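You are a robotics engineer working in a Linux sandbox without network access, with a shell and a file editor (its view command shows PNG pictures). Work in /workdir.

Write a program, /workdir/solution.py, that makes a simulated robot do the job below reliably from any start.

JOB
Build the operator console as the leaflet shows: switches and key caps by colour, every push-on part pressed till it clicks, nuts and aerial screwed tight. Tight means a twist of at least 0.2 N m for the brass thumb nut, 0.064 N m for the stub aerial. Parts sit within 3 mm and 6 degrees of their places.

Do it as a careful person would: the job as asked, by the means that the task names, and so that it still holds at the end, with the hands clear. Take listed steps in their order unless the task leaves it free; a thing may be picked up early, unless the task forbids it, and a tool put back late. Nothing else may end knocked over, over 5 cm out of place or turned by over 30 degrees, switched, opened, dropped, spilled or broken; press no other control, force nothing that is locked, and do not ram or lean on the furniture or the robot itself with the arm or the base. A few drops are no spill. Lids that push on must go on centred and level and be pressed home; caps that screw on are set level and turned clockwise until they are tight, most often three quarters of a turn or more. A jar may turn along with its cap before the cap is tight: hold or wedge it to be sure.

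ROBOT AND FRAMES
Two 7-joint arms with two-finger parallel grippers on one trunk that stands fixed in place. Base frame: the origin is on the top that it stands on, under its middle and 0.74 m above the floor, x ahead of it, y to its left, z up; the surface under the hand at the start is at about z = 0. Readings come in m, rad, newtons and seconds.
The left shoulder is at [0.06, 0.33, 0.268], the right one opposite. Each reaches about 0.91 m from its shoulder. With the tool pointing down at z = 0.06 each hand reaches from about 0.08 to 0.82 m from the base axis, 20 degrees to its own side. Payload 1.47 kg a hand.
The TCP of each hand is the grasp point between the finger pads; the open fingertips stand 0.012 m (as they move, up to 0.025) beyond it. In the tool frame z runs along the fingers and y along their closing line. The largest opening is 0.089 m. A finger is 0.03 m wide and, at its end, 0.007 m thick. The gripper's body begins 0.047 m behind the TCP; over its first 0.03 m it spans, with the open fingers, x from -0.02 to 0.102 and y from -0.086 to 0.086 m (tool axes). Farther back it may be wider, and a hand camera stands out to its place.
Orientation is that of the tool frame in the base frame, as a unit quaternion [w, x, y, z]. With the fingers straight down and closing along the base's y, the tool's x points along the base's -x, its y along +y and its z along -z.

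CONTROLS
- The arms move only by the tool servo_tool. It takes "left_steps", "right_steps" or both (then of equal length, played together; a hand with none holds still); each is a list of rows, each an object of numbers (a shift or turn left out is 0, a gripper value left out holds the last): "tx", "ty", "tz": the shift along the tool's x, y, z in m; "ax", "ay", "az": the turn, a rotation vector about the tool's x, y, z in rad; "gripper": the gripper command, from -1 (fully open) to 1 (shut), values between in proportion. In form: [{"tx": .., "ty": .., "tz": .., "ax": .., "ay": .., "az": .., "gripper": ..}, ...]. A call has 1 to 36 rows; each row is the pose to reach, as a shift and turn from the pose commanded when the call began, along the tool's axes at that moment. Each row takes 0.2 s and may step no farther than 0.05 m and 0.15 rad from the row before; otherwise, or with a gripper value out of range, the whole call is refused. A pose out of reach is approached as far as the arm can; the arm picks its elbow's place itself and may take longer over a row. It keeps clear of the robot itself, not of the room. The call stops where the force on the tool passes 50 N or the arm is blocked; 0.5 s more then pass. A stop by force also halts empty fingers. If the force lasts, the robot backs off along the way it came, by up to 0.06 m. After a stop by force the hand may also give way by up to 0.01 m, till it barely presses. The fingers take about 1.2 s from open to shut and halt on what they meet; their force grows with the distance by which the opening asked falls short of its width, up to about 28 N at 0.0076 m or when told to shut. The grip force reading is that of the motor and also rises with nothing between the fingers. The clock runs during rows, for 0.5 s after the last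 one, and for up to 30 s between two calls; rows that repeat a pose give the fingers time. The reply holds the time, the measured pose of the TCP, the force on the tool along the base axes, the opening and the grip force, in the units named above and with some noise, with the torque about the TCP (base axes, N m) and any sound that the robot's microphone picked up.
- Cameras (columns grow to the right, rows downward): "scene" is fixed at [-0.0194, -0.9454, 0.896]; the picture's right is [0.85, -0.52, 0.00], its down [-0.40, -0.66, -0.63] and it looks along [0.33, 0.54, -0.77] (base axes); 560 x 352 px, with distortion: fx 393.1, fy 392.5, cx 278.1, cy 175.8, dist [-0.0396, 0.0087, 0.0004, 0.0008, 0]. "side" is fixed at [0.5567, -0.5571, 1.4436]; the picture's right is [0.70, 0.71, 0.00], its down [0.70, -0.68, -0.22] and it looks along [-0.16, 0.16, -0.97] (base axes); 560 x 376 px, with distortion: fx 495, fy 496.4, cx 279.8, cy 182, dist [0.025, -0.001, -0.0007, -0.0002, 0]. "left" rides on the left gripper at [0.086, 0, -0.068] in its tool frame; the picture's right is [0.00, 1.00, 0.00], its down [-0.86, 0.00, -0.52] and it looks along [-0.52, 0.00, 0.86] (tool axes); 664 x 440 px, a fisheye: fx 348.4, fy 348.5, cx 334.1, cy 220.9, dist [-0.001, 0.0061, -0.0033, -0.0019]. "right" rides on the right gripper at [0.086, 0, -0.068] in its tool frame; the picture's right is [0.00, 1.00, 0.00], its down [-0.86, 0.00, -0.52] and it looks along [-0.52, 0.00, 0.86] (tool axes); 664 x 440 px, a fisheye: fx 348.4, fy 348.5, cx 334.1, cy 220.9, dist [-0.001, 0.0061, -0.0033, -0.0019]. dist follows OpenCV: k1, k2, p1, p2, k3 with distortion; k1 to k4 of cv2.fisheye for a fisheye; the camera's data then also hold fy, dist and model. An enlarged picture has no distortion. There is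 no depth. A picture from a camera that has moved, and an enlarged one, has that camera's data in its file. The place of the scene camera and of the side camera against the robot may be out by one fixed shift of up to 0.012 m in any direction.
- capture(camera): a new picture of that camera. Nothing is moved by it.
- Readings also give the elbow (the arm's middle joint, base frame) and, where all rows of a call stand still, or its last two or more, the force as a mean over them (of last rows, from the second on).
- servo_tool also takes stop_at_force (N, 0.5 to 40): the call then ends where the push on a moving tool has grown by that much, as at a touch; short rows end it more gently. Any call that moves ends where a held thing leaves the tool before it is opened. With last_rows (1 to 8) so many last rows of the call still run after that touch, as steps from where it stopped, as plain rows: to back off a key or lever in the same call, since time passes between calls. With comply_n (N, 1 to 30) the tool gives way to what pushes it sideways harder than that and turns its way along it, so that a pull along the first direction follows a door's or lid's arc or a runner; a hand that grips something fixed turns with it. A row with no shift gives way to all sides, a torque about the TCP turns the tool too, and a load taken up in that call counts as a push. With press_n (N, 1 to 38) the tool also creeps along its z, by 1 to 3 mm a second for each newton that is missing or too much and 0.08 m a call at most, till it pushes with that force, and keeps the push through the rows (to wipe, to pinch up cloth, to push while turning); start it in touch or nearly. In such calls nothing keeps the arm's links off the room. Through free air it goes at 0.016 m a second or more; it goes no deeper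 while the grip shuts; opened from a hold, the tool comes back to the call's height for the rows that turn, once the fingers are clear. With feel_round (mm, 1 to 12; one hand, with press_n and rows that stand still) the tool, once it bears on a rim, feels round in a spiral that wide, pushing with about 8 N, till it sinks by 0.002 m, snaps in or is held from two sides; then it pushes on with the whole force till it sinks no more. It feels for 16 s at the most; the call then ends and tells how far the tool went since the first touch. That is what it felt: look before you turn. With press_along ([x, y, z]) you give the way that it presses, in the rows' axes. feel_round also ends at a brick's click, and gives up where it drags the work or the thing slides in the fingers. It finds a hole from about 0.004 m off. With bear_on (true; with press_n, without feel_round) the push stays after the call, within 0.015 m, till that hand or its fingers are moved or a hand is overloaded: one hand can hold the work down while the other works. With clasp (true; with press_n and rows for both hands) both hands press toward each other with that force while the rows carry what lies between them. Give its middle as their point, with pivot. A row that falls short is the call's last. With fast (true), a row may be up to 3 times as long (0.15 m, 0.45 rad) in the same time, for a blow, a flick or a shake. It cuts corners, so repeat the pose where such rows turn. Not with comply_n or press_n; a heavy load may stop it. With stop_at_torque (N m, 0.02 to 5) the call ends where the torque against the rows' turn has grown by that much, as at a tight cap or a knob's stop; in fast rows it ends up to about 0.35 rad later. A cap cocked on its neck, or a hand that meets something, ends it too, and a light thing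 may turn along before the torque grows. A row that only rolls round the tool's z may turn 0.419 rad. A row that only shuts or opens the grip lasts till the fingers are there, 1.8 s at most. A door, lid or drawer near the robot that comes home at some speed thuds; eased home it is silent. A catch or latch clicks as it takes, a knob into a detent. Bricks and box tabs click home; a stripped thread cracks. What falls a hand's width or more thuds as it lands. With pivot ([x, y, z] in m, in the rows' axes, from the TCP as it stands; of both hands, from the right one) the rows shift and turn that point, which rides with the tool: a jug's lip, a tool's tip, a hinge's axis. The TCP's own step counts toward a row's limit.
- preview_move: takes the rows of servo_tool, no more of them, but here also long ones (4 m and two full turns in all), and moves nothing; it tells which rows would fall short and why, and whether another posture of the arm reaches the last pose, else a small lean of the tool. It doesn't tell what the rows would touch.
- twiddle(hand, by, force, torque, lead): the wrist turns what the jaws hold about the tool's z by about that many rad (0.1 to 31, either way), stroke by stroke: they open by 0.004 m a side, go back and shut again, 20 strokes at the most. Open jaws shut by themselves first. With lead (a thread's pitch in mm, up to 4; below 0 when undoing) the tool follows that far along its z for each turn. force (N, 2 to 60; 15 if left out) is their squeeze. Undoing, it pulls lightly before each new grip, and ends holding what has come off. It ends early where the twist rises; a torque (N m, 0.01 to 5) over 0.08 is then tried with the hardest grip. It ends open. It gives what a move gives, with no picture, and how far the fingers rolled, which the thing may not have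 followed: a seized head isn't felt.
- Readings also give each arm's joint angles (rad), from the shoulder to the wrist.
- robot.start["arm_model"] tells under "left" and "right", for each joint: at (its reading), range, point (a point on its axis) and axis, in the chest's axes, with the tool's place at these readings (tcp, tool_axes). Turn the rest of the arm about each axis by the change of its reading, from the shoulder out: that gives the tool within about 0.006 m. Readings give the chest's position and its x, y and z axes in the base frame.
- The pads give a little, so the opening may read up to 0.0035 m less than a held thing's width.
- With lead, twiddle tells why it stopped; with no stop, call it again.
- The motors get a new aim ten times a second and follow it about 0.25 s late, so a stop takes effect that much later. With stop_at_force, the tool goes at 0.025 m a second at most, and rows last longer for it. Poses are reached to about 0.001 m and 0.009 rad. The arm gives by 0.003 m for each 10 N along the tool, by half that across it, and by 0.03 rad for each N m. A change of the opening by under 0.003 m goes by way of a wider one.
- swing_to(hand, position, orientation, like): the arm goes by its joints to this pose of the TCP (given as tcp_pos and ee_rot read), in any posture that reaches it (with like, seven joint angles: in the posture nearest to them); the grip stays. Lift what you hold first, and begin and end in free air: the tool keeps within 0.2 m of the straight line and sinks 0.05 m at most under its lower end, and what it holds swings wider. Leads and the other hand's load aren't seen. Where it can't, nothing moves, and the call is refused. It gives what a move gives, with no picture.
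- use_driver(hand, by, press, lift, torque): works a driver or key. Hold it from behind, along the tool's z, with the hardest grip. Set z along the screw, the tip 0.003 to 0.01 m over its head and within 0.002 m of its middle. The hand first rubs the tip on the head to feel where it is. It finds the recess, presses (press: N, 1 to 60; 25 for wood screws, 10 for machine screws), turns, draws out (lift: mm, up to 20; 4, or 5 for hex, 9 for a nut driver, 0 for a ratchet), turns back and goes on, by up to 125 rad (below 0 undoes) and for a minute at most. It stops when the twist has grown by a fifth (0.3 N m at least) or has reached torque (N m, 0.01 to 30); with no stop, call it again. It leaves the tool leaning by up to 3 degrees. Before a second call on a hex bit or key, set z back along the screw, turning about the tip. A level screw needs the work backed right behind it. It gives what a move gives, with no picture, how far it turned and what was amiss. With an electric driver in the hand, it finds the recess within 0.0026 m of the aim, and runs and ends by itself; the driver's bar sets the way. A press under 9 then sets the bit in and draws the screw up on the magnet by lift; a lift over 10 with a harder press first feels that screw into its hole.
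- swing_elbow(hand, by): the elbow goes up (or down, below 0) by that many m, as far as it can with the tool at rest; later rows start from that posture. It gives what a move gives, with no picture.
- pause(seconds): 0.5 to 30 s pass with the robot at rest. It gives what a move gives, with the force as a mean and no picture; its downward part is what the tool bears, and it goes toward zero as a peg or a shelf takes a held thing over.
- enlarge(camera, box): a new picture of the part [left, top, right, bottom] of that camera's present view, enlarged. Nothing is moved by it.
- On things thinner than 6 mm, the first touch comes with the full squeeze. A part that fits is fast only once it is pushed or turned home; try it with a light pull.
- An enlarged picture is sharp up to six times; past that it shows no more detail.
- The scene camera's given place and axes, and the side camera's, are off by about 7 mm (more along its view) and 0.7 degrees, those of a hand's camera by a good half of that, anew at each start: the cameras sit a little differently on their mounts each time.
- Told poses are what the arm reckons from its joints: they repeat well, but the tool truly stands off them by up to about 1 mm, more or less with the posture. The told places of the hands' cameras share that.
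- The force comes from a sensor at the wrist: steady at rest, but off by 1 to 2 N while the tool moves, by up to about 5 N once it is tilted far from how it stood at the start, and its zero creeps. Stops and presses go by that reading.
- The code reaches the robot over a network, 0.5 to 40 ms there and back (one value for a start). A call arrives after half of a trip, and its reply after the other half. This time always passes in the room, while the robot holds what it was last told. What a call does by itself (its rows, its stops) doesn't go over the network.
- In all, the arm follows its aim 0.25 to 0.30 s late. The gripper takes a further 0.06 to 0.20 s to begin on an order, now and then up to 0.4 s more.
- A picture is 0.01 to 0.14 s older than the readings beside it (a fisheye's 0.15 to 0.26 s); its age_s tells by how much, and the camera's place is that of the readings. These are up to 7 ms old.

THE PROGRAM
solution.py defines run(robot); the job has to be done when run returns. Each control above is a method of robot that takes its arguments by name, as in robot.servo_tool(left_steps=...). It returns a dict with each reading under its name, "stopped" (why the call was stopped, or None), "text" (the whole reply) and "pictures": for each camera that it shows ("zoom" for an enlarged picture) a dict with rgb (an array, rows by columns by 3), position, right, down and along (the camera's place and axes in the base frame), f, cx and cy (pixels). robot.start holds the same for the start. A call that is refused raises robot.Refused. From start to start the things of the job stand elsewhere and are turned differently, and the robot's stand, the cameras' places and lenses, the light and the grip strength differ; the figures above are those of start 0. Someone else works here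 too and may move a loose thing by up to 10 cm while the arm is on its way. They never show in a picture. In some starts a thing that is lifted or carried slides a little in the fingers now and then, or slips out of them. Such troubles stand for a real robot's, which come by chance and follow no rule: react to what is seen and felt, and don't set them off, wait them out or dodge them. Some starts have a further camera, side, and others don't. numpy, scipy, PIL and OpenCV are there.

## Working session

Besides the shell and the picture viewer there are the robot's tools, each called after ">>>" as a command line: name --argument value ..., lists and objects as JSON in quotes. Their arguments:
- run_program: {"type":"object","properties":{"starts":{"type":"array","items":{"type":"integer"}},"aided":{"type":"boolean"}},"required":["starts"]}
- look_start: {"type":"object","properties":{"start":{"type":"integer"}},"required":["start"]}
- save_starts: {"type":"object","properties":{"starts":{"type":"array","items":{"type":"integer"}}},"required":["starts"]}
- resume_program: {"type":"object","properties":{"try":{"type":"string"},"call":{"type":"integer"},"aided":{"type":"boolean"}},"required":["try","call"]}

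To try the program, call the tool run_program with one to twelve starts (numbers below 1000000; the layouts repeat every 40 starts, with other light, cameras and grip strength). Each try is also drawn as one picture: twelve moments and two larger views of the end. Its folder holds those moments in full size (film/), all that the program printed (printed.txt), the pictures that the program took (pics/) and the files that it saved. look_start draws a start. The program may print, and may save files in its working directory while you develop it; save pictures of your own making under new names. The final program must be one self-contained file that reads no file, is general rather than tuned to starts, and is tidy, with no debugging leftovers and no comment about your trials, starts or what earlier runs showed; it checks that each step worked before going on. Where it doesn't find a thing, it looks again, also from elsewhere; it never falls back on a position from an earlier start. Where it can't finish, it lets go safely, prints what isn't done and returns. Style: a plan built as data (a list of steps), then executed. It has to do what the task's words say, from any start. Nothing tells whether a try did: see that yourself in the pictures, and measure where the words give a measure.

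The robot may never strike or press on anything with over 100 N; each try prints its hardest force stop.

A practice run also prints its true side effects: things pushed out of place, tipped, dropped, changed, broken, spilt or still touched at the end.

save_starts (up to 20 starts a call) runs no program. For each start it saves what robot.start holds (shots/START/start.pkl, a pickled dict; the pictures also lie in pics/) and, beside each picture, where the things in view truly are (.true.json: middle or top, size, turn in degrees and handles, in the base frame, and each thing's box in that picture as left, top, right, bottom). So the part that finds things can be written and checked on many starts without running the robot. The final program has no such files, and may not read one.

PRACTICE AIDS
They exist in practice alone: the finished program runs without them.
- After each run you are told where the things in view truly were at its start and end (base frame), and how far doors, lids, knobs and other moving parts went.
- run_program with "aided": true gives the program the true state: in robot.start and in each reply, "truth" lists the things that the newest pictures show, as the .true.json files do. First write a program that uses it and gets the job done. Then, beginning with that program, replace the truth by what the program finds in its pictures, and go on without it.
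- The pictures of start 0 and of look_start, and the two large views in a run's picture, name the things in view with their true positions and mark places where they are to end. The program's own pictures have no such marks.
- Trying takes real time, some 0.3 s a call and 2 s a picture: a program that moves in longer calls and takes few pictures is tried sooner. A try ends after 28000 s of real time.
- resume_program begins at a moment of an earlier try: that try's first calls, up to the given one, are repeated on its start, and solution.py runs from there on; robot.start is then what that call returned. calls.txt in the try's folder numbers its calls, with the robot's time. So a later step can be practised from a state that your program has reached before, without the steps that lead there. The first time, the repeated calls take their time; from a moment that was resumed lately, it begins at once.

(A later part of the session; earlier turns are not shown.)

>>> run_program --starts '[1,4,5,6,7,9,11,13,14,15,17,34]'

```text
start 1: the program ran to its end; ended at 1380 s after 834 calls; force stops 0; side effects: none; picture: runs/016_start1/film.png
truly, at the start (base frame, m): battery pack middle [0.66, 0.03, 0.01], turned 15.0 degrees; circuit board middle [0.129, -0.471, 0.009], turned -175.0 degrees; face plate middle [0.16, 0.023, 0.009], turned 81.0 degrees; rumble motor middle [0.362, 0.032, 0.011], turned 126.0 degrees; brass thumb nut middle [0.541, -0.017, 0.008], turned 171.0 degrees; rumble motor middle [0.479, -0.356, 0.011], turned 45.0 degrees; brass thumb nut middle [0.398, -0.061, 0.008], turned -148.0 degrees; joystick module middle [0.172, -0.25, 0.018], turned -154.0 degrees; joystick grip middle [0.319, -0.628, 0.019], turned -94.0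 degrees; encoder module middle [0.399, -0.652, 0.017], turned -4.0 degrees; speed knob middle [0.516, -0.798, 0.008], turned 167.0 degrees; green key switch middle [0.282, -0.573, 0.016], turned 83.0 degrees; green key cap middle [0.364, -0.613, 0.007], turned -108.0 degrees; yellow key switch middle [0.349, -0.511, 0.016], turned -60.0 degrees; yellow key cap middle [0.559, -0.608, 0.007], turned -86.0 degrees; blue key switch middle [0.341, -0.564, 0.016], turned 162.0 degrees
truly, at the end (base frame, m): battery pack middle [0.381, -0.315, 0.018], turned -89.0 degrees; circuit board middle [0.307, -0.315, 0.019], turned -90.0 degrees; face plate middle [0.333, -0.316, 0.04], turned -90.0 degrees; rumble motor middle [0.381, -0.383, 0.019], turned 81.0 degrees; brass thumb nut middle [0.364, -0.427, 0.042], turned 40.0 degrees; rumble motor middle [0.381, -0.247, 0.019], turned 0.0 degrees; brass thumb nut middle [0.364, -0.203, 0.042], turned 173.0 degrees; joystick module middle [0.311, -0.243, 0.031], turned 90.0 degrees; joystick grip middle [0.311, -0.243, 0.057], turned 4.0 degrees; encoder module middle [0.331, -0.383, 0.03], turned -91.0 degrees; speed knob middle [0.331, -0.383, 0.045], turned -147.0 degrees; green key switch middle [0.289, -0.289, 0.029], turned -180.0 degrees; green key cap middle [0.289, -0.289, 0.044], turned -18.0 degrees; yellow key switch middle [0.289, -0.319, 0.029], turned 0.0 degrees; yellow key cap middle [0.289, -0.319, 0.044], turned 4.0 degrees; blue key switch middle [0.289, -0.349, 0.029], turned -180.0 degrees
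The console is built.

start 4: the program ran to its end; ended at 1440 s after 800 calls; force stops 0; side effects: none; picture: runs/016_start4/film.png
truly, at the start (base frame, m): battery pack middle [0.44, 0.248, 0.01], turned 60.0 degrees; circuit board middle [0.124, -0.549, 0.009], turned -66.0 degrees; face plate middle [0.26, 0.089, 0.009], turned 109.0 degrees; rumble motor middle [0.563, 0.137, 0.011], turned -117.0 degrees; brass thumb nut middle [0.498, 0.022, 0.008], turned 160.0 degrees; rumble motor middle [0.497, -0.174, 0.011], turned 31.0 degrees; brass thumb nut middle [0.452, -0.014, 0.008], turned 98.0 degrees; joystick module middle [0.495, -0.069, 0.018], turned 61.0 degrees; joystick grip middle [0.498, -0.504, 0.019], turned 114.0 degrees; encoder module middle [0.296, -0.451, 0.017], turned -39.0 degrees; speed knob middle [0.287, -0.573, 0.008], turned 13.0 degrees; green key switch middle [0.358, -0.565, 0.016], turned 49.0 degrees; green key cap middle [0.526, -0.322, 0.007], turned -168.0 degrees; yellow key switch middle [0.336, -0.402, 0.016], turned -105.0 degrees; yellow key cap middle [0.54, -0.685, 0.007], turned 83.0 degrees; blue key switch middle [0.367, -0.693, 0.016], turned 25.0 degrees
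truly, at the end (base frame, m): battery pack middle [0.382, -0.216, 0.018], turned 89.0 degrees; circuit board middle [0.309, -0.215, 0.019], turned -91.0 degrees; face plate middle [0.334, -0.215, 0.04], turned -91.0 degrees; rumble motor middle [0.38, -0.283, 0.019], turned 175.0 degrees; brass thumb nut middle [0.365, -0.103, 0.042], turned 119.0 degrees; rumble motor middle [0.381, -0.147, 0.019], turned 15.0 degrees; brass thumb nut middle [0.363, -0.327, 0.042], turned 28.0 degrees; joystick module middle [0.313, -0.143, 0.031], turned -1.0 degrees; joystick grip middle [0.313, -0.143, 0.057], turned 143.0 degrees; encoder module middle [0.332, -0.283, 0.03], turned 0.0 degrees; speed knob middle [0.332, -0.283, 0.045], turned 79.0 degrees; green key switch middle [0.291, -0.189, 0.029], turned 90.0 degrees; green key cap middle [0.291, -0.189, 0.044], turned -34.0 degrees; yellow key switch middle [0.291, -0.219, 0.029], turned -91.0 degrees; yellow key cap middle [0.291, -0.219, 0.044], turned -165.0 degrees; blue key switch middle [0.29, -0.249, 0.029], turned 89.0 degrees
joystick: the fingers did not close on the joystick
joystick: the joystick is no longer where it was
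The console is built.

start 5: the program ran to its end; ended at 948 s after 668 calls; force stops 0; side effects: none; picture: runs/016_start5/film.png
truly, at the start (base frame, m): battery pack middle [0.46, -0.032, 0.01], turned 88.0 degrees; circuit board middle [0.089, -0.538, 0.009], turned 112.0 degrees; face plate middle [0.234, 0.019, 0.009], turned -170.0 degrees; rumble motor middle [0.397, 0.174, 0.011], turned 61.0 degrees; brass thumb nut middle [0.632, -0.048, 0.008], turned 180.0 degrees; rumble motor middle [0.553, -0.031, 0.011], turned -177.0 degrees; brass thumb nut middle [0.521, 0.051, 0.008], turned -92.0 degrees; joystick module middle [0.412, 0.054, 0.018], turned 138.0 degrees; joystick grip middle [0.5, -0.607, 0.019], turned 72.0 degrees; encoder module middle [0.292, -0.734, 0.017], turned -5.0 degrees; speed knob middle [0.354, -0.7, 0.008], turned 33.0 degrees; green key switch middle [0.189, -0.471, 0.016], turned 99.0 degrees; green key cap middle [0.312, -0.512, 0.007], turned -86.0 degrees; yellow key switch middle [0.365, -0.454, 0.016], turned -127.0 degrees; yellow key cap middle [0.296, -0.691, 0.007], turned -176.0 degrees; blue key switch middle [0.227, -0.522, 0.016], turned 96.0 degrees
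truly, at the end (base frame, m): battery pack middle [0.334, -0.266, 0.018], turned -90.0 degrees; circuit board middle [0.262, -0.266, 0.019], turned -90.0 degrees; face plate middle [0.288, -0.265, 0.04], turned -90.0 degrees; rumble motor middle [0.335, -0.333, 0.019], turned 15.0 degrees; brass thumb nut middle [0.632, -0.048, 0.008], turned 180.0 degrees; rumble motor middle [0.335, -0.197, 0.019], turned -146.0 degrees; brass thumb nut middle [0.318, -0.153, 0.042], turned -150.0 degrees; joystick module middle [0.266, -0.194, 0.031], turned 90.0 degrees; joystick grip middle [0.5, -0.607, 0.019], turned 72.0 degrees; encoder module middle [0.286, -0.334, 0.03], turned -90.0 degrees; speed knob middle [0.354, -0.7, 0.008], turned 33.0 degrees; green key switch middle [0.244, -0.24, 0.029], turned 90.0 degrees; green key cap middle [0.312, -0.512, 0.007], turned -86.0 degrees; yellow key switch middle [0.244, -0.27, 0.029], turned -90.0 degrees; yellow key cap middle [0.296, -0.691, 0.007], turned -176.0 degrees; blue key switch middle [0.244, -0.3, 0.029], turned 180.0 degrees
battery: the battery is no longer where it was
plate: the plate has slid in the fingers
nut: the fingers met something beside the nut
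nut: the fingers met something beside the nut
nut: the fingers met something beside the nut
nut: the fingers met something beside the nut
nut: the fingers met something beside the nut
nut: the fingers met something beside the nut
nut: the fingers met something beside the nut
nut: the fingers met something beside the nut
Stopped: the nut could not be fitted. Not fitted: nut, red cap, blue cap, yellow cap, green cap, knob, grip, aerial.

start 6: the program ran to its end; ended at 1044 s after 787 calls; force stops 0; side effects: none; picture: runs/016_start6/film.png
truly, at the start (base frame, m): battery pack middle [0.519, 0.307, 0.01], turned 74.0 degrees; circuit board middle [0.216, -0.377, 0.009], turned -64.0 degrees; face plate middle [0.309, 0.236, 0.009], turned -100.0 degrees; rumble motor middle [0.462, 0.065, 0.011], turned -66.0 degrees; brass thumb nut middle [0.519, 0.151, 0.008], turned 173.0 degrees; rumble motor middle [0.5, -0.004, 0.011], turned 76.0 degrees; brass thumb nut middle [0.633, 0.155, 0.008], turned -127.0 degrees; joystick module middle [0.469, 0.179, 0.018], turned 142.0 degrees; joystick grip middle [0.492, -0.141, 0.019], turned -125.0 degrees; encoder module middle [0.486, -0.404, 0.017], turned -161.0 degrees; speed knob middle [0.415, -0.566, 0.008], turned -19.0 degrees; green key switch middle [0.347, -0.438, 0.016], turned -168.0 degrees; green key cap middle [0.383, -0.32, 0.007], turned -115.0 degrees; yellow key switch middle [0.47, -0.253, 0.016], turned -116.0 degrees; yellow key cap middle [0.48, -0.494, 0.007], turned -33.0 degrees; blue key switch middle [0.252, -0.521, 0.016], turned -130.0 degrees
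truly, at the end (base frame, m): battery pack middle [0.382, -0.115, 0.018], turned 90.0 degrees; circuit board middle [0.309, -0.115, 0.019], turned -90.0 degrees; face plate middle [0.335, -0.115, 0.04], turned -90.0 degrees; rumble motor middle [0.382, -0.047, 0.019], turned -51.0 degrees; brass thumb nut middle [0.365, -0.003, 0.042], turned 143.0 degrees; rumble motor middle [0.382, -0.183, 0.019], turned 68.0 degrees; brass thumb nut middle [0.48, 0.095, 0.008], turned -126.0 degrees; joystick module middle [0.313, -0.043, 0.031], turned 90.0 degrees; joystick grip middle [0.492, -0.141, 0.019], turned -125.0 degrees; encoder module middle [0.333, -0.183, 0.03], turned -180.0 degrees; speed knob middle [0.415, -0.566, 0.008], turned -19.0 degrees; green key switch middle [0.291, -0.09, 0.029], turned -90.0 degrees; green key cap middle [0.383, -0.32, 0.007], turned -115.0 degrees; yellow key switch middle [0.291, -0.12, 0.029], turned -180.0 degrees; yellow key cap middle [0.48, -0.494, 0.007], turned -33.0 degrees; blue key switch middle [0.291, -0.15, 0.029], turned -89.0 degrees
nut: the seat of the nut cannot be reached
nut: the seat of the nut cannot be reached
nut: the seat of the nut cannot be reached
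nut: the seat of the nut cannot be reached
nut: the seat of the nut cannot be reached
nut: the seat of the nut cannot be reached
nut: the seat of the nut cannot be reached
nut: the seat of the nut cannot be reached
Stopped: the nut could not be fitted. Not fitted: nut, red cap, blue cap, yellow cap, green cap, knob, grip, aerial.

start 7: the program ran to its end; ended at 367 s after 282 calls; force stops 0; side effects: none; picture: runs/016_start7/film.png
truly, at the start (base frame, m): battery pack middle [0.437, 0.394, 0.01], turned -82.0 degrees; circuit board middle [0.132, -0.162, 0.009], turned -63.0 degrees; face plate middle [0.236, 0.438, 0.009], turned -90.0 degrees; rumble motor middle [0.46, 0.269, 0.011], turned -67.0 degrees; brass thumb nut middle [0.576, 0.434, 0.008], turned 176.0 degrees; rumble motor middle [0.328, 0.254, 0.011], turned 60.0 degrees; brass thumb nut middle [0.373, 0.366, 0.008], turned -95.0 degrees; joystick module middle [0.48, 0.175, 0.018], turned 140.0 degrees; joystick grip middle [0.518, -0.259, 0.019], turned 91.0 degrees; encoder module middle [0.497, -0.055, 0.017], turned -116.0 degrees; speed knob middle [0.281, -0.281, 0.008], turned -54.0 degrees; green key switch middle [0.291, -0.174, 0.016], turned -39.0 degrees; green key cap middle [0.463, -0.173, 0.007], turned 159.0 degrees; yellow key switch middle [0.257, -0.094, 0.016], turned 52.0 degrees; yellow key cap middle [0.43, -0.377, 0.007], turned 10.0 degrees; blue key switch middle [0.251, -0.13, 0.016], turned -23.0 degrees
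truly, at the end (base frame, m): battery pack middle [0.437, 0.394, 0.01], turned -82.0 degrees; circuit board middle [0.132, -0.162, 0.009], turned -63.0 degrees; face plate middle [0.236, 0.438, 0.009], turned -90.0 degrees; rumble motor middle [0.412, 0.234, 0.01], turned -89.0 degrees; brass thumb nut middle [0.576, 0.434, 0.008], turned 176.0 degrees; rumble motor middle [0.382, 0.153, 0.019], turned 97.0 degrees; brass thumb nut middle [0.373, 0.366, 0.008], turned -95.0 degrees; joystick module middle [0.48, 0.175, 0.018], turned 140.0 degrees; joystick grip middle [0.518, -0.259, 0.019], turned 91.0 degrees; encoder module middle [0.497, -0.055, 0.017], turned -116.0 degrees; speed knob middle [0.281, -0.281, 0.008], turned -54.0 degrees; green key switch middle [0.291, -0.174, 0.016], turned -39.0 degrees; green key cap middle [0.463, -0.173, 0.007], turned 159.0 degrees; yellow key switch middle [0.257, -0.094, 0.016], turned 52.0 degrees; yellow key cap middle [0.43, -0.377, 0.007], turned 10.0 degrees; blue key switch middle [0.251, -0.13, 0.016], turned -23.0 degrees
motor: the fingers did not close on the motor
motor: the motor is no longer where it was
motor: the motor is no longer where it was
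motor: the left hand was stopped on its way
Stopped: the motor was not found. Not fitted: motor, battery, board, encoder, joystick, red switch, blue switch, yellow switch, green switch, plate, nut, nut, red cap, blue cap, yellow cap, green cap, knob, grip, aerial.

start 9: the program ran to its end; ended at 1298 s after 784 calls; force stops 0; side effects: none; picture: runs/016_start9/film.png
truly, at the start (base frame, m): battery pack middle [0.448, 0.428, 0.01], turned -112.0 degrees; circuit board middle [0.109, -0.116, 0.009], turned -91.0 degrees; face plate middle [0.116, 0.506, 0.009], turned 6.0 degrees; rumble motor middle [0.429, 0.186, 0.011], turned 155.0 degrees; brass thumb nut middle [0.383, 0.363, 0.008], turned 59.0 degrees; rumble motor middle [0.385, 0.557, 0.011], turned 154.0 degrees; brass thumb nut middle [0.449, 0.252, 0.008], turned 150.0 degrees; joystick module middle [0.422, 0.034, 0.018], turned -82.0 degrees; joystick grip middle [0.212, -0.054, 0.019], turned -167.0 degrees; encoder module middle [0.203, -0.222, 0.017], turned -2.0 degrees; speed knob middle [0.367, -0.2, 0.008], turned 165.0 degrees; green key switch middle [0.44, -0.141, 0.016], turned -128.0 degrees; green key cap middle [0.289, -0.155, 0.007], turned -80.0 degrees; yellow key switch middle [0.275, -0.075, 0.016], turned -70.0 degrees; yellow key cap middle [0.485, -0.144, 0.007], turned -102.0 degrees; blue key switch middle [0.362, -0.295, 0.016], turned -75.0 degrees
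truly, at the end (base frame, m): battery pack middle [0.332, 0.135, 0.018], turned -89.0 degrees; circuit board middle [0.259, 0.135, 0.019], turned -89.0 degrees; face plate middle [0.285, 0.136, 0.04], turned -89.0 degrees; rumble motor middle [0.331, 0.204, 0.019], turned 126.0 degrees; brass thumb nut middle [0.316, 0.024, 0.042], turned -22.0 degrees; rumble motor middle [0.332, 0.068, 0.019], turned 80.0 degrees; brass thumb nut middle [0.313, 0.248, 0.042], turned 107.0 degrees; joystick module middle [0.263, 0.207, 0.031], turned -90.0 degrees; joystick grip middle [0.263, 0.207, 0.057], turned -130.0 degrees; encoder module middle [0.284, 0.067, 0.03], turned 0.0 degrees; speed knob middle [0.284, 0.067, 0.045], turned -179.0 degrees; green key switch middle [0.241, 0.161, 0.029], turned 1.0 degrees; green key cap middle [0.241, 0.161, 0.044], turned -102.0 degrees; yellow key switch middle [0.241, 0.131, 0.029], turned 1.0 degrees; yellow key cap middle [0.241, 0.131, 0.044], turned -147.0 degrees; blue key switch middle [0.242, 0.101, 0.029], turned 1.0 degrees
motor: the motor is no longer where it was
The console is built.

start 11: the program ran to its end; ended at 299 s after 280 calls; force stops 0; side effects: none; picture: runs/016_start11/film.png
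truly, at the start (base frame, m): battery pack middle [0.396, 0.191, 0.01], turned -135.0 degrees; circuit board middle [0.182, -0.531, 0.009], turned -104.0 degrees; face plate middle [0.24, 0.081, 0.009], turned 86.0 degrees; rumble motor middle [0.586, -0.038, 0.011], turned 59.0 degrees; brass thumb nut middle [0.432, 0.092, 0.008], turned -101.0 degrees; rumble motor middle [0.482, -0.095, 0.011], turned 133.0 degrees; brass thumb nut middle [0.398, 0.004, 0.008], turned -101.0 degrees; joystick module middle [0.585, 0.095, 0.018], turned 16.0 degrees; joystick grip middle [0.193, -0.354, 0.019], turned -55.0 degrees; encoder module middle [0.444, -0.61, 0.017], turned 143.0 degrees; speed knob middle [0.48, -0.4, 0.008], turned 74.0 degrees; green key switch middle [0.324, -0.462, 0.016], turned 178.0 degrees; green key cap middle [0.474, -0.347, 0.007], turned 113.0 degrees; yellow key switch middle [0.26, -0.398, 0.016], turned 8.0 degrees; yellow key cap middle [0.437, -0.67, 0.007], turned -53.0 degrees; blue key switch middle [0.366, -0.636, 0.016], turned -130.0 degrees
truly, at the end (base frame, m): battery pack middle [0.396, 0.191, 0.01], turned -135.0 degrees; circuit board middle [0.182, -0.531, 0.009], turned -104.0 degrees; face plate middle [0.24, 0.081, 0.009], turned 86.0 degrees; rumble motor middle [0.586, -0.038, 0.011], turned 59.0 degrees; brass thumb nut middle [0.432, 0.092, 0.008], turned -101.0 degrees; rumble motor middle [0.382, -0.147, 0.019], turned 163.0 degrees; brass thumb nut middle [0.398, 0.004, 0.008], turned -101.0 degrees; joystick module middle [0.585, 0.095, 0.018], turned 16.0 degrees; joystick grip middle [0.193, -0.354, 0.019], turned -55.0 degrees; encoder module middle [0.444, -0.61, 0.017], turned 143.0 degrees;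 speed knob middle [0.48, -0.4, 0.008], turned 74.0 degrees; green key switch middle [0.324, -0.462, 0.016], turned 178.0 degrees; green key cap middle [0.474, -0.347, 0.007], turned 113.0 degrees; yellow key switch middle [0.26, -0.398, 0.016], turned 8.0 degrees; yellow key cap middle [0.437, -0.67, 0.007], turned -53.0 degrees; blue key switch middle [0.366, -0.636, 0.016], turned -130.0 degrees
motor: no good hold on the motor was found
motor: no good hold on the motor was found
motor: no good hold on the motor was found
motor: no good hold on the motor was found
motor: no good hold on the motor was found
motor: no good hold on the motor was found
motor: no good hold on the motor was found
motor: no good hold on the motor was found
Stopped: the motor could not be fitted. Not fitted: motor, battery, board, encoder, joystick, red switch, blue switch, yellow switch, green switch, plate, nut, nut, red cap, blue cap, yellow cap, green cap, knob, grip, aerial.

start 13: the program ran to its end; ended at 1361 s after 783 calls; force stops 0; side effects: none; picture: runs/016_start13/film.png
truly, at the start (base frame, m): battery pack middle [0.362, 0.222, 0.01], turned 93.0 degrees; circuit board middle [0.193, -0.474, 0.009], turned 69.0 degrees; face plate middle [0.166, 0.11, 0.009], turned 101.0 degrees; rumble motor middle [0.446, -0.018, 0.011], turned 162.0 degrees; brass thumb nut middle [0.576, 0.064, 0.008], turned -161.0 degrees; rumble motor middle [0.392, -0.034, 0.011], turned -105.0 degrees; brass thumb nut middle [0.389, 0.02, 0.008], turned -91.0 degrees; joystick module middle [0.499, -0.073, 0.018], turned -54.0 degrees; joystick grip middle [0.463, -0.661, 0.019], turned -150.0 degrees; encoder module middle [0.515, -0.542, 0.017], turned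 156.0 degrees; speed knob middle [0.298, -0.638, 0.008], turned 151.0 degrees; green key switch middle [0.344, -0.477, 0.016], turned -72.0 degrees; green key cap middle [0.516, -0.486, 0.007], turned 133.0 degrees; yellow key switch middle [0.33, -0.416, 0.016], turned 59.0 degrees; yellow key cap middle [0.401, -0.558, 0.007], turned 7.0 degrees; blue key switch middle [0.338, -0.512, 0.016], turned 50.0 degrees
truly, at the end (base frame, m): battery pack middle [0.383, -0.214, 0.018], turned 91.0 degrees; circuit board middle [0.309, -0.214, 0.019], turned -90.0 degrees; face plate middle [0.336, -0.214, 0.04], turned -90.0 degrees; rumble motor middle [0.382, -0.146, 0.019], turned 79.0 degrees; brass thumb nut middle [0.365, -0.102, 0.042], turned 89.0 degrees; rumble motor middle [0.382, -0.282, 0.019], turned -106.0 degrees; brass thumb nut middle [0.366, -0.326, 0.042], turned -152.0 degrees; joystick module middle [0.313, -0.142, 0.031], turned -90.0 degrees; joystick grip middle [0.313, -0.142, 0.057], turned -52.0 degrees; encoder module middle [0.334, -0.281, 0.03], turned -179.0 degrees; speed knob middle [0.334, -0.281, 0.045], turned -164.0 degrees; green key switch middle [0.291, -0.188, 0.029], turned -89.0 degrees; green key cap middle [0.291, -0.188, 0.044], turned -114.0 degrees; yellow key switch middle [0.291, -0.218, 0.029], turned 90.0 degrees; yellow key cap middle [0.291, -0.218, 0.044], turned 143.0 degrees; blue key switch middle [0.292, -0.248, 0.029], turned 0.0 degrees
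motor: the fingers did not close on the motor
motor: the motor is no longer where it was
The console is built.

start 14: the program ran to its end; ended at 1575 s after 896 calls; force stops 0; side effects: none; picture: runs/016_start14/film.png
truly, at the start (base frame, m): battery pack middle [0.437, 0.286, 0.01], turned -32.0 degrees; circuit board middle [0.155, -0.457, 0.009], turned -163.0 degrees; face plate middle [0.217, 0.107, 0.009], turned -5.0 degrees; rumble motor middle [0.13, -0.07, 0.011], turned 89.0 degrees; brass thumb nut middle [0.411, 0.018, 0.008], turned 171.0 degrees; rumble motor middle [0.437, 0.212, 0.011], turned 137.0 degrees; brass thumb nut middle [0.46, 0.09, 0.008], turned -35.0 degrees; joystick module middle [0.413, 0.162, 0.018], turned -160.0 degrees; joystick grip middle [0.455, -0.508, 0.019], turned 151.0 degrees; encoder module middle [0.484, -0.581, 0.017], turned 1.0 degrees; speed knob middle [0.579, -0.453, 0.008], turned -126.0 degrees; green key switch middle [0.242, -0.351, 0.016], turned -113.0 degrees; green key cap middle [0.422, -0.392, 0.007], turned -68.0 degrees; yellow key switch middle [0.294, -0.346, 0.016], turned 27.0 degrees; yellow key cap middle [0.396, -0.558, 0.007], turned 117.0 degrees; blue key switch middle [0.322, -0.44, 0.016], turned 135.0 degrees
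truly, at the end (base frame, m): battery pack middle [0.333, -0.164, 0.018], turned -90.0 degrees; circuit board middle [0.259, -0.163, 0.019], turned -90.0 degrees; face plate middle [0.286, -0.163, 0.04], turned -90.0 degrees; rumble motor middle [0.333, -0.096, 0.019], turned 126.0 degrees; brass thumb nut middle [0.315, -0.276, 0.042], turned 137.0 degrees; rumble motor middle [0.332, -0.232, 0.019], turned 2.0 degrees; brass thumb nut middle [0.316, -0.052, 0.042], turned -27.0 degrees; joystick module middle [0.264, -0.091, 0.031], turned -89.0 degrees; joystick grip middle [0.264, -0.091, 0.057], turned -127.0 degrees; encoder module middle [0.283, -0.231, 0.03], turned 1.0 degrees; speed knob middle [0.283, -0.231, 0.045], turned -51.0 degrees; green key switch middle [0.242, -0.137, 0.029], turned 0.0 degrees; green key cap middle [0.242, -0.137, 0.044], turned 67.0 degrees; yellow key switch middle [0.241, -0.167, 0.029], turned 90.0 degrees; yellow key cap middle [0.241, -0.167, 0.044], turned 4.0 degrees; blue key switch middle [0.241, -0.197, 0.029], turned -180.0 degrees
plate: the right hand was stopped on its way
plate: the right hand was stopped on its way
plate: the right hand was stopped on its way
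plate: the right hand was stopped on its way
yellow cap: the yellow cap has slid in the fingers
yellow cap: the yellow cap has slid in the fingers
The console is built.

start 15: the program ran to its end; ended at 1260 s after 750 calls; force stops 0; side effects: none; picture: runs/016_start15/film.png
truly, at the start (base frame, m): battery pack middle [0.497, 0.068, 0.01], turned -92.0 degrees; circuit board middle [0.275, -0.595, 0.009], turned -92.0 degrees; face plate middle [0.215, 0.012, 0.009], turned -65.0 degrees; rumble motor middle [0.48, -0.059, 0.011], turned -52.0 degrees; brass thumb nut middle [0.55, 0.003, 0.008], turned 25.0 degrees; rumble motor middle [0.539, -0.043, 0.011], turned 16.0 degrees; brass thumb nut middle [0.528, -0.16, 0.008], turned -21.0 degrees; joystick module middle [0.403, -0.091, 0.018], turned 121.0 degrees; joystick grip middle [0.514, -0.612, 0.019], turned -80.0 degrees; encoder module middle [0.116, -0.533, 0.017], turned 9.0 degrees; speed knob middle [0.466, -0.549, 0.008], turned -66.0 degrees; green key switch middle [0.382, -0.618, 0.016], turned -103.0 degrees; green key cap middle [0.514, -0.538, 0.007], turned 174.0 degrees; yellow key switch middle [0.527, -0.371, 0.016], turned 15.0 degrees; yellow key cap middle [0.36, -0.694, 0.007], turned -106.0 degrees; blue key switch middle [0.354, -0.746, 0.016], turned 76.0 degrees
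truly, at the end (base frame, m): battery pack middle [0.383, -0.315, 0.018], turned -90.0 degrees; circuit board middle [0.31, -0.315, 0.019], turned -90.0 degrees; face plate middle [0.336, -0.314, 0.04], turned -90.0 degrees; rumble motor middle [0.383, -0.382, 0.019], turned -74.0 degrees; brass thumb nut middle [0.366, -0.426, 0.042], turned -37.0 degrees; rumble motor middle [0.382, -0.246, 0.019], turned -28.0 degrees; brass thumb nut middle [0.365, -0.202, 0.042], turned 33.0 degrees; joystick module middle [0.314, -0.243, 0.031], turned 90.0 degrees; joystick grip middle [0.314, -0.243, 0.057], turned -5.0 degrees; speed knob middle [0.334, -0.383, 0.045], turned -43.0 degrees; green key switch middle [0.292, -0.289, 0.029], turned -89.0 degrees; green key cap middle [0.292, -0.289, 0.044], turned -141.0 degrees; yellow key switch middle [0.292, -0.319, 0.029], turned 90.0 degrees; yellow key cap middle [0.292, -0.319, 0.044], turned 52.0 degrees; blue key switch middle [0.292, -0.349, 0.029], turned -179.0 degrees; blue key cap middle [0.292, -0.349, 0.044], turned -155.0 degrees
The console is built.

start 17: the program ran to its end; ended at 1451 s after 829 calls; force stops 0; side effects: none; picture: runs/016_start17/film.png
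truly, at the start (base frame, m): battery pack middle [0.363, 0.562, 0.01], turned 161.0 degrees; circuit board middle [0.155, -0.153, 0.009], turned 19.0 degrees; face plate middle [0.336, 0.348, 0.009], turned 176.0 degrees; rumble motor middle [0.663, 0.314, 0.011], turned -121.0 degrees; brass thumb nut middle [0.556, 0.447, 0.008], turned -133.0 degrees; rumble motor middle [0.507, 0.278, 0.011], turned 142.0 degrees; brass thumb nut middle [0.552, 0.283, 0.008], turned -87.0 degrees; joystick module middle [0.476, 0.202, 0.018], turned -168.0 degrees; joystick grip middle [0.466, -0.292, 0.019], turned -169.0 degrees; encoder module middle [0.326, -0.258, 0.017], turned -160.0 degrees; speed knob middle [0.507, -0.373, 0.008], turned -78.0 degrees; green key switch middle [0.483, -0.136, 0.016], turned 145.0 degrees; green key cap middle [0.478, -0.088, 0.007], turned 110.0 degrees; yellow key switch middle [0.483, -0.015, 0.016], turned -110.0 degrees; yellow key cap middle [0.298, -0.169, 0.007], turned -91.0 degrees; blue key switch middle [0.321, -0.333, 0.016], turned 143.0 degrees
truly, at the end (base frame, m): battery pack middle [0.382, 0.086, 0.018], turned 91.0 degrees; circuit board middle [0.309, 0.086, 0.019], turned -89.0 degrees; face plate middle [0.335, 0.087, 0.04], turned -89.0 degrees; rumble motor middle [0.383, 0.018, 0.019], turned -172.0 degrees; brass thumb nut middle [0.364, 0.198, 0.042], turned 178.0 degrees; rumble motor middle [0.381, 0.154, 0.019], turned 113.0 degrees; brass thumb nut middle [0.366, -0.026, 0.042], turned -164.0 degrees; joystick module middle [0.313, 0.158, 0.031], turned -179.0 degrees; joystick grip middle [0.313, 0.158, 0.057], turned -131.0 degrees; encoder module middle [0.334, 0.019, 0.03], turned -178.0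 degrees; speed knob middle [0.334, 0.019, 0.045], turned -24.0 degrees; green key switch middle [0.291, 0.112, 0.029], turned -180.0 degrees; green key cap middle [0.291, 0.112, 0.044], turned 44.0 degrees; yellow key switch middle [0.291, 0.082, 0.029], turned -90.0 degrees; yellow key cap middle [0.291, 0.082, 0.044], turned -91.0 degrees; blue key switch middle [0.292, 0.052, 0.029], turned -90.0 degrees
motor: the fingers did not close on the motor
motor: the motor is no longer where it was
The console is built.

start 34: the program ran to its end; ended at 559 s after 429 calls; force stops 1, the hardest at 50 N; side effects: none; picture: runs/016_start34/film.png
truly, at the start (base frame, m): battery pack middle [0.42, -0.136, 0.01], turned -45.0 degrees; circuit board middle [0.282, -0.667, 0.009], turned -93.0 degrees; face plate middle [0.155, -0.159, 0.009], turned 176.0 degrees; rumble motor middle [0.493, -0.277, 0.011], turned -25.0 degrees; brass thumb nut middle [0.489, -0.149, 0.008], turned 166.0 degrees; rumble motor middle [0.492, -0.447, 0.011], turned -151.0 degrees; brass thumb nut middle [0.362, -0.202, 0.008], turned 150.0 degrees; joystick module middle [0.54, -0.011, 0.018], turned 155.0 degrees; joystick grip middle [0.542, -0.606, 0.019], turned 111.0 degrees; encoder module middle [0.68, -0.599, 0.017], turned 67.0 degrees; speed knob middle [0.392, -0.694, 0.008], turned 110.0 degrees; green key switch middle [0.358, -0.776, 0.016], turned -118.0 degrees; green key cap middle [0.486, -0.714, 0.007], turned 153.0 degrees; yellow key switch middle [0.391, -0.598, 0.016], turned -134.0 degrees; yellow key cap middle [0.573, -0.753, 0.007], turned 120.0 degrees; blue key switch middle [0.409, -0.886, 0.016], turned 29.0 degrees
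truly, at the end (base frame, m): battery pack middle [0.364, -0.416, 0.018], turned -94.0 degrees; circuit board middle [0.291, -0.411, 0.019], turned -94.0 degrees; face plate middle [0.155, -0.159, 0.009], turned 176.0 degrees; rumble motor middle [0.36, -0.483, 0.019], turned -81.0 degrees; brass thumb nut middle [0.467, 0.059, 0.008], turned 109.0 degrees; rumble motor middle [0.368, -0.347, 0.019], turned -155.0 degrees; brass thumb nut middle [0.362, -0.202, 0.008], turned 150.0 degrees; joystick module middle [0.541, -0.01, 0.018], turned 155.0 degrees; joystick grip middle [0.542, -0.606, 0.019], turned 111.0 degrees; encoder module middle [0.211, -0.535, 0.017], turned 90.0 degrees; speed knob middle [0.392, -0.694, 0.008], turned 110.0 degrees; green key switch middle [0.358, -0.776, 0.016], turned -118.0 degrees; green key cap middle [0.486, -0.714, 0.007], turned 153.0 degrees; yellow key switch middle [0.391, -0.598, 0.016], turned -134.0 degrees; yellow key cap middle [0.573, -0.753, 0.007], turned 120.0 degrees; blue key switch middle [0.409, -0.886, 0.016], turned 29.0 degrees
motor: the fingers met something beside the motor
motor: the fingers met something beside the motor
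motor: the fingers met something beside the motor
encoder: the right hand was stopped on its way
encoder: the shell is no longer where it was
encoder: the encoder is no longer where it was
Stopped: the encoder was not found. Not fitted: encoder, joystick, red switch, blue switch, yellow switch, green switch, plate, nut, nut, red cap, blue cap, yellow cap, green cap, knob, grip, aerial.
```

```bash
cd /workdir && cp -r src tmp/src_016 && cat > dev/lg.sh <<'EOF'
#!/bin/bash
# lg.sh run [grep -v pattern] [width]
grep -v "${2:-] deck\|] guide\|survey\|] over}" /workdir/runs/$1/log.txt | sed -e 's/ q \[.*//; s/^\[\([0-9]*\)\/[0-9]*\] \(=====\)/\2 t\1/; s/^\[[0-9]*\/[0-9]*\] //; s/, /,/g; s/mrad//g; s/ gf [^ ]*//; s/\(\.[0-9]\)[0-9][0-9]\([],]\)/\1\2/g' | cut -c1-${3:-170} | awk '/^=====/{printf "\n%s ", $0; next}{printf "| %s ", $0}END{print ""}'
EOF
for s in 7 11; do echo "#### $s"; dev/lg.sh 016_start$s | cut -c1-3000; done; echo "#### 34"; dev/lg.sh 016_start34 | cut -c1-2600
```

```text
#### 7
| preview left hand would fall short: row 7,8 (row 7: the arm would meet the robot's body; short by 0.003 m and 0.384 rad; another posture of the arm reaches the last pose) | preview left hand would fall short: row 7,8 (row 7: the arm would meet the robot's body; short by 0.003 m and 0.332 rad; another posture of the arm reaches the last pose) | preview left hand would fall short: row 7,8 (row 7: the arm would meet the robot's body; short by 0.003 m and 0.401 rad; another posture of the arm reaches the last pose) | no way left [0.3,0.0,0.1,0.0,0.0] | mount left [-6.6,-1.2,-4.0]mm [-1,0,-3] shell(0.3,0.0,-90;0.32) [0.3,0.0,-0.0] | mount right [-1.4,1.7,-0.0]mm [2,5,-5] shell(0.3,0.0,-90;0.32) [0.3,0.0,-0.0] | observe [0.63,-0.24] v19 | observe [0.65,0.36] v20 
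===== t127 motor call 107 | measured motor(0.3,0.2,-0;0.45) moved [-0.3,0.3] v21 | held 0.68 [0.0,-0.1,-0.0] free 0.72 [-0.8,-0.4,0.3]mm [-8,21,0] v22 | picked left w 0.0199 [0.33,0.25,0.1,1.96,-0.0] | held 0.77 [-0.0,0.0,-0.0] free 0.77 [0.2,0.1,-0.1]mm [3,-7,0] v23 | held 0.78 [-0.3,-0.0,-0.0] free 0.77 [0.2,0.1,-0.4]mm [3,-7,0] v23 | touch -0.20 [-0.2,0.5] F [0,1,-1] ['heard: snap'] | after 0.88 [-0.0,-0.0,0.1]mm [0,0,0] v24 
===== t185 motor call 139 | measured motor(0.4,0.2,0;0.55) moved [-0.2,0.6] v25 | MISHAP the fingers did not close on the motor | MISHAP the motor is no longer where it was | observe [0.46,0.2] v27 | measured motor(0.5,0.2,0;0.38) moved [0.0,0.2] v28 | held 0.68 [0.7,-0.1,-0.0] free 0.74 [-1.0,-0.5,1.1]mm [-15,25,0] v29 | MISHAP the motor is no longer where it was | !! servo_tool stopped in row 1 (left hand): the held thing left the tool; the commanded pose is now the measured one [] | MISHAP the left hand was stopped on its way | observe [0.24,0.1] v30 | observe [0.5,0.1] v31 | observe [0.2,-0.1] v32 | observe [0.5,-0.1] v33 | observe [0.2,0.4] v34 | observe [0.4,0.4] v35 | observe [0.2,-0.4] v36 | observe [0.5,-0.4] v37 | observe [0.2,-0.7] v38 | observe [0.5,-0.7] v39 | observe [0.3,0.3] v40 | observe [0.6,0.3] v41 | observe [0.2,-0.0] v42 | observe [0.6,0.0] v43 | observe [0.3,0.6] v44 | observe [0.5,0.6] v45 | observe [0.3,-0.2] v46 | observe [0.5,-0.3] v47 | observe [0.3,-0.58] v48 | observe [0.5,-0.5] v49 | end 
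#### 11
| preview left hand would fall short: row 7,8 (row 7: the arm would meet the robot's body; short by 0.011 m and 0.768 rad; another posture of the arm reaches the last pose) | preview left hand would fall short: row 8,9 (row 8: the arm would meet the robot's body; short by 0.009 m and 0.716 rad; another posture of the arm reaches the last pose) | preview left hand would fall short: row 8,9 (row 8: the arm would meet the robot's body; short by 0.009 m and 0.733 rad; another posture of the arm reaches the last pose) | no way left [0.3,-0.22,0.1,-0.2,0.0] | preview left hand would fall short: row 3 (row 3: the arm would meet the other arm; short by 0.006 m and 0.122 rad; no clear posture reaches the last pose from here; it d | preview left hand would fall short: row 4 (row 4: the arm would meet the other arm; short by 0.01 m and 0.087 rad; no clear posture reaches the last pose from here; it do | preview left hand would fall short: row 3 (row 3: the arm would meet the other arm; short by 0.009 m and 0.07 rad; no clear posture reaches the last pose from here; it do | no way left [0.2,-0.2,0.1,3.1,0.4] | mount left [-2.2,0.9,2.9]mm [0,10,1] shell(0.3,-0.2,-90;0.40) [0.3,-0.2,-0.0] | mount right [0.8,-1.0,-3.9]mm [0,-4,1] shell(0.3,-0.2,-90;0.40) [0.3,-0.2,-0.0] | observe [0.65,-0.56] v18 | observe [0.6,0.04] v19 
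===== t123 motor call 105 | picked NONE | observe [0.5,-0.0] v20 | measured motor(0.4,-0.0,0;0.31) moved [-0.5,-0.3] v21 | held 0.74 [0.4,0.0,-0.0] free 0.78 [-1.2,0.1,1.2]mm [1,18,0] v22 | picked right w 0.0195 [0.48,-0.09,0.1,3.14,-0.0] | held 0.82 [0.0,0.0,0.0] free 0.80 [-0.0,0.0,0.2]mm [2,-6,0] v23 | held 0.84 [0.0,0.0,0.0] free 0.81 [-0.0,0.1,0.2]mm [3,-6,0] v23 | touch 4.90 [0.4,0.3] F [-1,-1,0] | press 4.20 [-0.4,-0.0] F [-4,-2,6] | felt -0.80 [-0.8,-0.0] F [0,-1,0] ['the right tool went since the first touch: [-0.0007,-0.0002,-0.0051]','heard: snap','stopped in row 6 (right hand): it sank and bears  | after 0.94 [0.0,-0.1,0.1]mm [0,0,0] v24 
===== t198 motor call 145 | picked NONE | observe [0.5,-0.0] v25 | picked NONE | observe [0.5,-0.0] v26 | picked NONE | observe [0.5,-0.0] v27 | picked NONE | observe [0.5,-0.0] v28 | MISHAP no good hold on the motor was found | picked NONE | observe [0.5,-0.0] v29 | picked NONE | observe [0.5,-0.0] v30 | picked NONE | observe [0.5,-0.0] v31 | picked NONE | observe [0.5,-0.0] v32 | MISHAP no good hold on the motor was found | picked NONE | observe [0.5,-0.0] v33 | picked NONE | observe [0.5,-0.0] v34 | picked NONE | observe [0.5,-0.0] v35 | picked NONE | observe [0.5,-0.0] v36 | MISHAP no good hold on the motor was found | picked NONE | observe [0.5,-0.0] v37 | picked NONE | observe [0.5,-0.0] v38 | picked NONE | observe [0.5,-0.0] v39 | picked NONE | observe [0.5,-0.0] v40 | MISHAP no good hold on the motor was found | picked NONE | observe [0.5,-0.0] v41 | picked NONE | observe [0.5,-0.0] v42 | picked NONE | observe [0.5,-0.0] v43 | picked NONE | observe [0.5,-0.0] v44 | MISHAP no good hold on the motor was found | picked NONE | observe [0.5,-0.0] v45 | picked NONE | observe [0.5,-0.0] v46 | picked NONE | observe [0.5,-0.0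] v47 | picked NONE | observe [0.5,-0.0] v48 | MISHAP no good hold on the motor was found | picked NONE | observe [0.5,-0.0] v49 | picked NONE | observe [0.5,-0.0] v50 | picked NONE | observe [0.5,-0.0] v51 | picked NONE | observe [0.5,-0.0] v52 | MISHAP no good hold on the motor was found | picked NONE | observe [0.5,-0.0] v53 | picked NONE | observe [0.5,-0.0] v54 | picked NONE | observe [0.5,-0.0] v55 | picked NONE | observe [0.5,-0.0] v56 | MISHAP no good hold on the motor was found | end 
#### 34
| preview left hand would fall short: row 8,9,10 (row 8: the arm would meet the robot's body; short by 0.009 m and 0.524 rad; another posture of the arm reaches the last po | preview left hand would fall short: row 7,8,9 (row 7: the arm would meet the robot's body; short by 0.012 m and 0.646 rad; another posture of the arm reaches the last pos | preview left hand would fall short: row 8,9,10 (row 8: the arm would meet the robot's body; short by 0.01 m and 0.942 rad; another posture of the arm reaches the last pos | no way left [0.1,-0.1,0.1,-0.5,0.0] | mount left [-0.1,0.6,-0.8]mm [-4,6,-8] shell(0.3,-0.4,-90;0.44) [0.3,-0.4,0.0] | mount right [-0.2,-2.2,0.8]mm [2,7,-4] shell(0.3,-0.4,-90;0.44) [0.3,-0.4,-0.0] 
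===== t104 motor call 92 | measured motor(0.4,-0.4,0;0.44) moved [-0.6,0.2] v18 | held 0.71 [-0.08,0.0,0.0] free 0.78 [-1.5,-0.2,1.0]mm [-12,15,0] v19 | picked right w 0.0196 [0.49,-0.45,0.1,-3.14,0.0] | held 0.73 [-0.0,-0.0,-0.0] free 0.73 [0.7,-0.0,-0.4]mm [-2,-13,0] v20 | held 0.73 [-0.1,-0.0,0.0] free 0.73 [0.6,-0.0,-0.4]mm [-2,-12,0] v20 | touch 4.70 [0.5,0.4] F [-1,0,0] | press -0.30 [-0.2,-0.1] F [-5,0,7] ['heard: snap'] | after 0.84 [-0.1,-0.1,-0.1]mm [0,0,0] v21 
===== t169 motor call 121 | measured motor(0.4,-0.2,0;0.47) moved [-0.2,-0.1] v22 | MISHAP the fingers met something beside the motor | measured motor(0.4,-0.2,-0;0.55) moved [0.2,-0.5] v23 | measured motor(0.4,-0.2,-0;0.48) moved [-0.0,0.3] v24 | MISHAP the fingers met something beside the motor | measured motor(0.4,-0.2,0;0.49) moved [-0.0,-0.1] v25 | MISHAP the fingers met something beside the motor | measured motor(0.4,-0.2,0;0.59) moved [-0.1,0.1] v26 | held 0.67 [0.2,0.07,0.0] free 0.69 [-1.2,0.2,0.8]mm [6,23,0] v27 | picked right w 0.02 [0.49,-0.28,0.1,-2.75,-0.0] | held 0.70 [-0.0,-0.01,0.0] free 0.70 [0.5,-0.1,-0.4]mm [-8,-6,0] v28 | held 0.69 [-0.5,-0.0,-0.0] free 0.69 [0.4,-0.3,-0.7]mm [-9,-5,0] v28 | touch 4.60 [0.5,0.8] F [-1,-1,0] | press -0.60 [0.2,0.0] F [-4,1,7] ['heard: snap'] | after 0.82 [-0.0,-0.0,0.0]mm [0,0,0] v29 
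===== t249 battery call 189 | measured battery(0.4,-0.1,45;0.74) moved [-0.2,-0.7] v30 | held 0.84 [-0.3,-0.02,3.2] free 0.84 [-0.3,-0.0,0.0]mm [1,0,3] v31 | picked right w 0.0499 [0.42,-0.14,0.09,-2.36,-0.0] | held 0.85 [0.0,0.0,0.2] free 0.87 [-0.4,0.1,-0.3]mm [-1,5,1] v32 | held 0.85 [0.1,0.0,0.6] free 0.87 [-0.2,0.1,-0.2]mm [0,2,0] v32 | touch 3.40 [0.5,-0.3] F [-1,0,-1] | press -0.50 [0.4,-0.5] F [-5,1,9] | after 0.97 [0.3,-0.6,-1.0]mm [0,0,-1] v33 
===== t291 board call 224 | measured board(0.2,-0.6,-93;0.93) moved [-0.8,-0.1] v35 | held 0.84 [-0.5,-0.2,1.9] free 0.84 [-0.4,-0.1,0.1]mm [-8,-1,2] v36 | picked right w 0.02 [0.3,-0.67,0.1,1.52,0.0] | held 0.85 [-0.0,-0.1,1.6] free 0.85 [0.1,-0.0,0.1]mm [-10,0,2] v37 | touch 0.10 [0.2,-0.3] F [-1,0,0] | press -0.20 [0.4,-0.4] F [-3,0,6] | after 0.82 [0.5,0.5,0.1]mm [-1,-2,-1] v38 
===== t334 encoder call 260 | measured encoder(0.6,-0.6,67;0.30) moved [0.8,1.5] v39 | measured encoder(0.6,-0.5,67;0.38) moved [-0.2,0.1] v40 | held 0.50 [0.0,0.0,-10.6] free 0.50 [-2.0,-0.1,1.7]mm [-4,-11,-7] v41 | picked right w 0.0189 [0.68,-0.6,0.1,2.74,-0.0] | !! servo_tool stopped in row 10 (right hand): the force on the tool passed its limit at 50 N (the readings are from after the stop); the commanded pose is now the measure | MISHAP the right hand was stopped on its way | set down encoder(0.4,-0.4,174;1.00) | measured encoder(0.4,-0.4,-5;0.50) moved [1.0,-0.7] v42 | held 0.67 [0.4,0.0,8.12] free 0.71 [-1.3,0.2,1.4]mm [2,2,19] v43 | picked right w 0.0189 [0.48,-0.42,0.1,3.05,-0.0] | held 0.56 [0.3,-0.0,4.1] free 0.59 [1.0,0.1,-0.9]mm [6,22,8] v44 | MISHAP the shell is no longer where it was | set down encoder(0.2,-0.5,-180;1.00) | observe [0.3,-0.4] v45 | MISHAP the encoder is no longer where it was | observe [0.21,-0.5] v47 | observe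 [0.25,-0.4] v48 | observe [0.5,-0.4] v49 | observe [0.2,-0.1] v50 | observe [0.5,-0.1] v51 | observe [0.1,-0.7] v52 | observe [0.4,-0.7] v53 | observe [0.1,0.1] v54 | observe [0.5,0.1] v55 | observe [0.2,0.4] v56 | observe [0.5,0.4] v57 | observe [0.3,-0.3] v58 | observe [0.6,-0.3] v59 | observe [0.3,-0.0] v60 | observe [0.6,0.0] v61 | observe [0.3,-0.6] v62 | observe [0.6,-0.5] v63 | observe [0.3,0.3] v64 | observe [0.5,0.3] v65 | observe [0.3,0.5] v66 | observe [0.6,0.6] v67 | end 
```

```bash
cd /workdir && sed -i 's#; s/\\(\\.\[0-9\]\\)\[0-9\]\[0-9\]\\(\[\],\]\\)/\\1\\2/g##' dev/lg.sh && cat dev/lg.sh | tail -1 | cut -c1-250; sed -n '/===== motor call 139/,/v30/p' runs/016_start7/log.txt | cut -c1-220; cd dev; RAW=1 python3 view.py 016_start7 25 26 27 28 29 30 31 35 40
```

```text
grep -v "${2:-] deck\|] guide\|survey\|] over}" /workdir/runs/$1/log.txt | sed -e 's/ q \[.*//; s/^\[\([0-9]*\)\/[0-9]*\] \(=====\)/\2 t\1/; s/^\[[0-9]*\/[0-9]*\] //; s/, /,/g; s/mrad//g; s/ gf [^ ]*//' | cut -c1-${3:-170} | awk '/^=====/{printf "\n%
[185/360] ===== motor call 139
[191/370] measured motor(0.460,0.269,0;0.55) moved [-0.2, 0.6] v25
[203/383] MISHAP the fingers did not close on the motor
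[209/393] MISHAP the motor is no longer where it was
[214/401] observe [0.46, 0.269] v27
[220/413] measured motor(0.522,0.235,0;0.38) moved [0.0, 0.2] v28
[228/425] held 0.68 [0.756, -0.149, -0.0] free 0.74 [-1.0, -0.5, 1.1]mm [-15, 25, 0]mrad v29
[230/427] MISHAP the motor is no longer where it was
[231/428] !! servo_tool stopped in row 1 (left hand): the held thing left the tool; the commanded pose is now the measured one []
[231/428] MISHAP the left hand was stopped on its way
[238/441] observe [0.24, 0.164] v30
```

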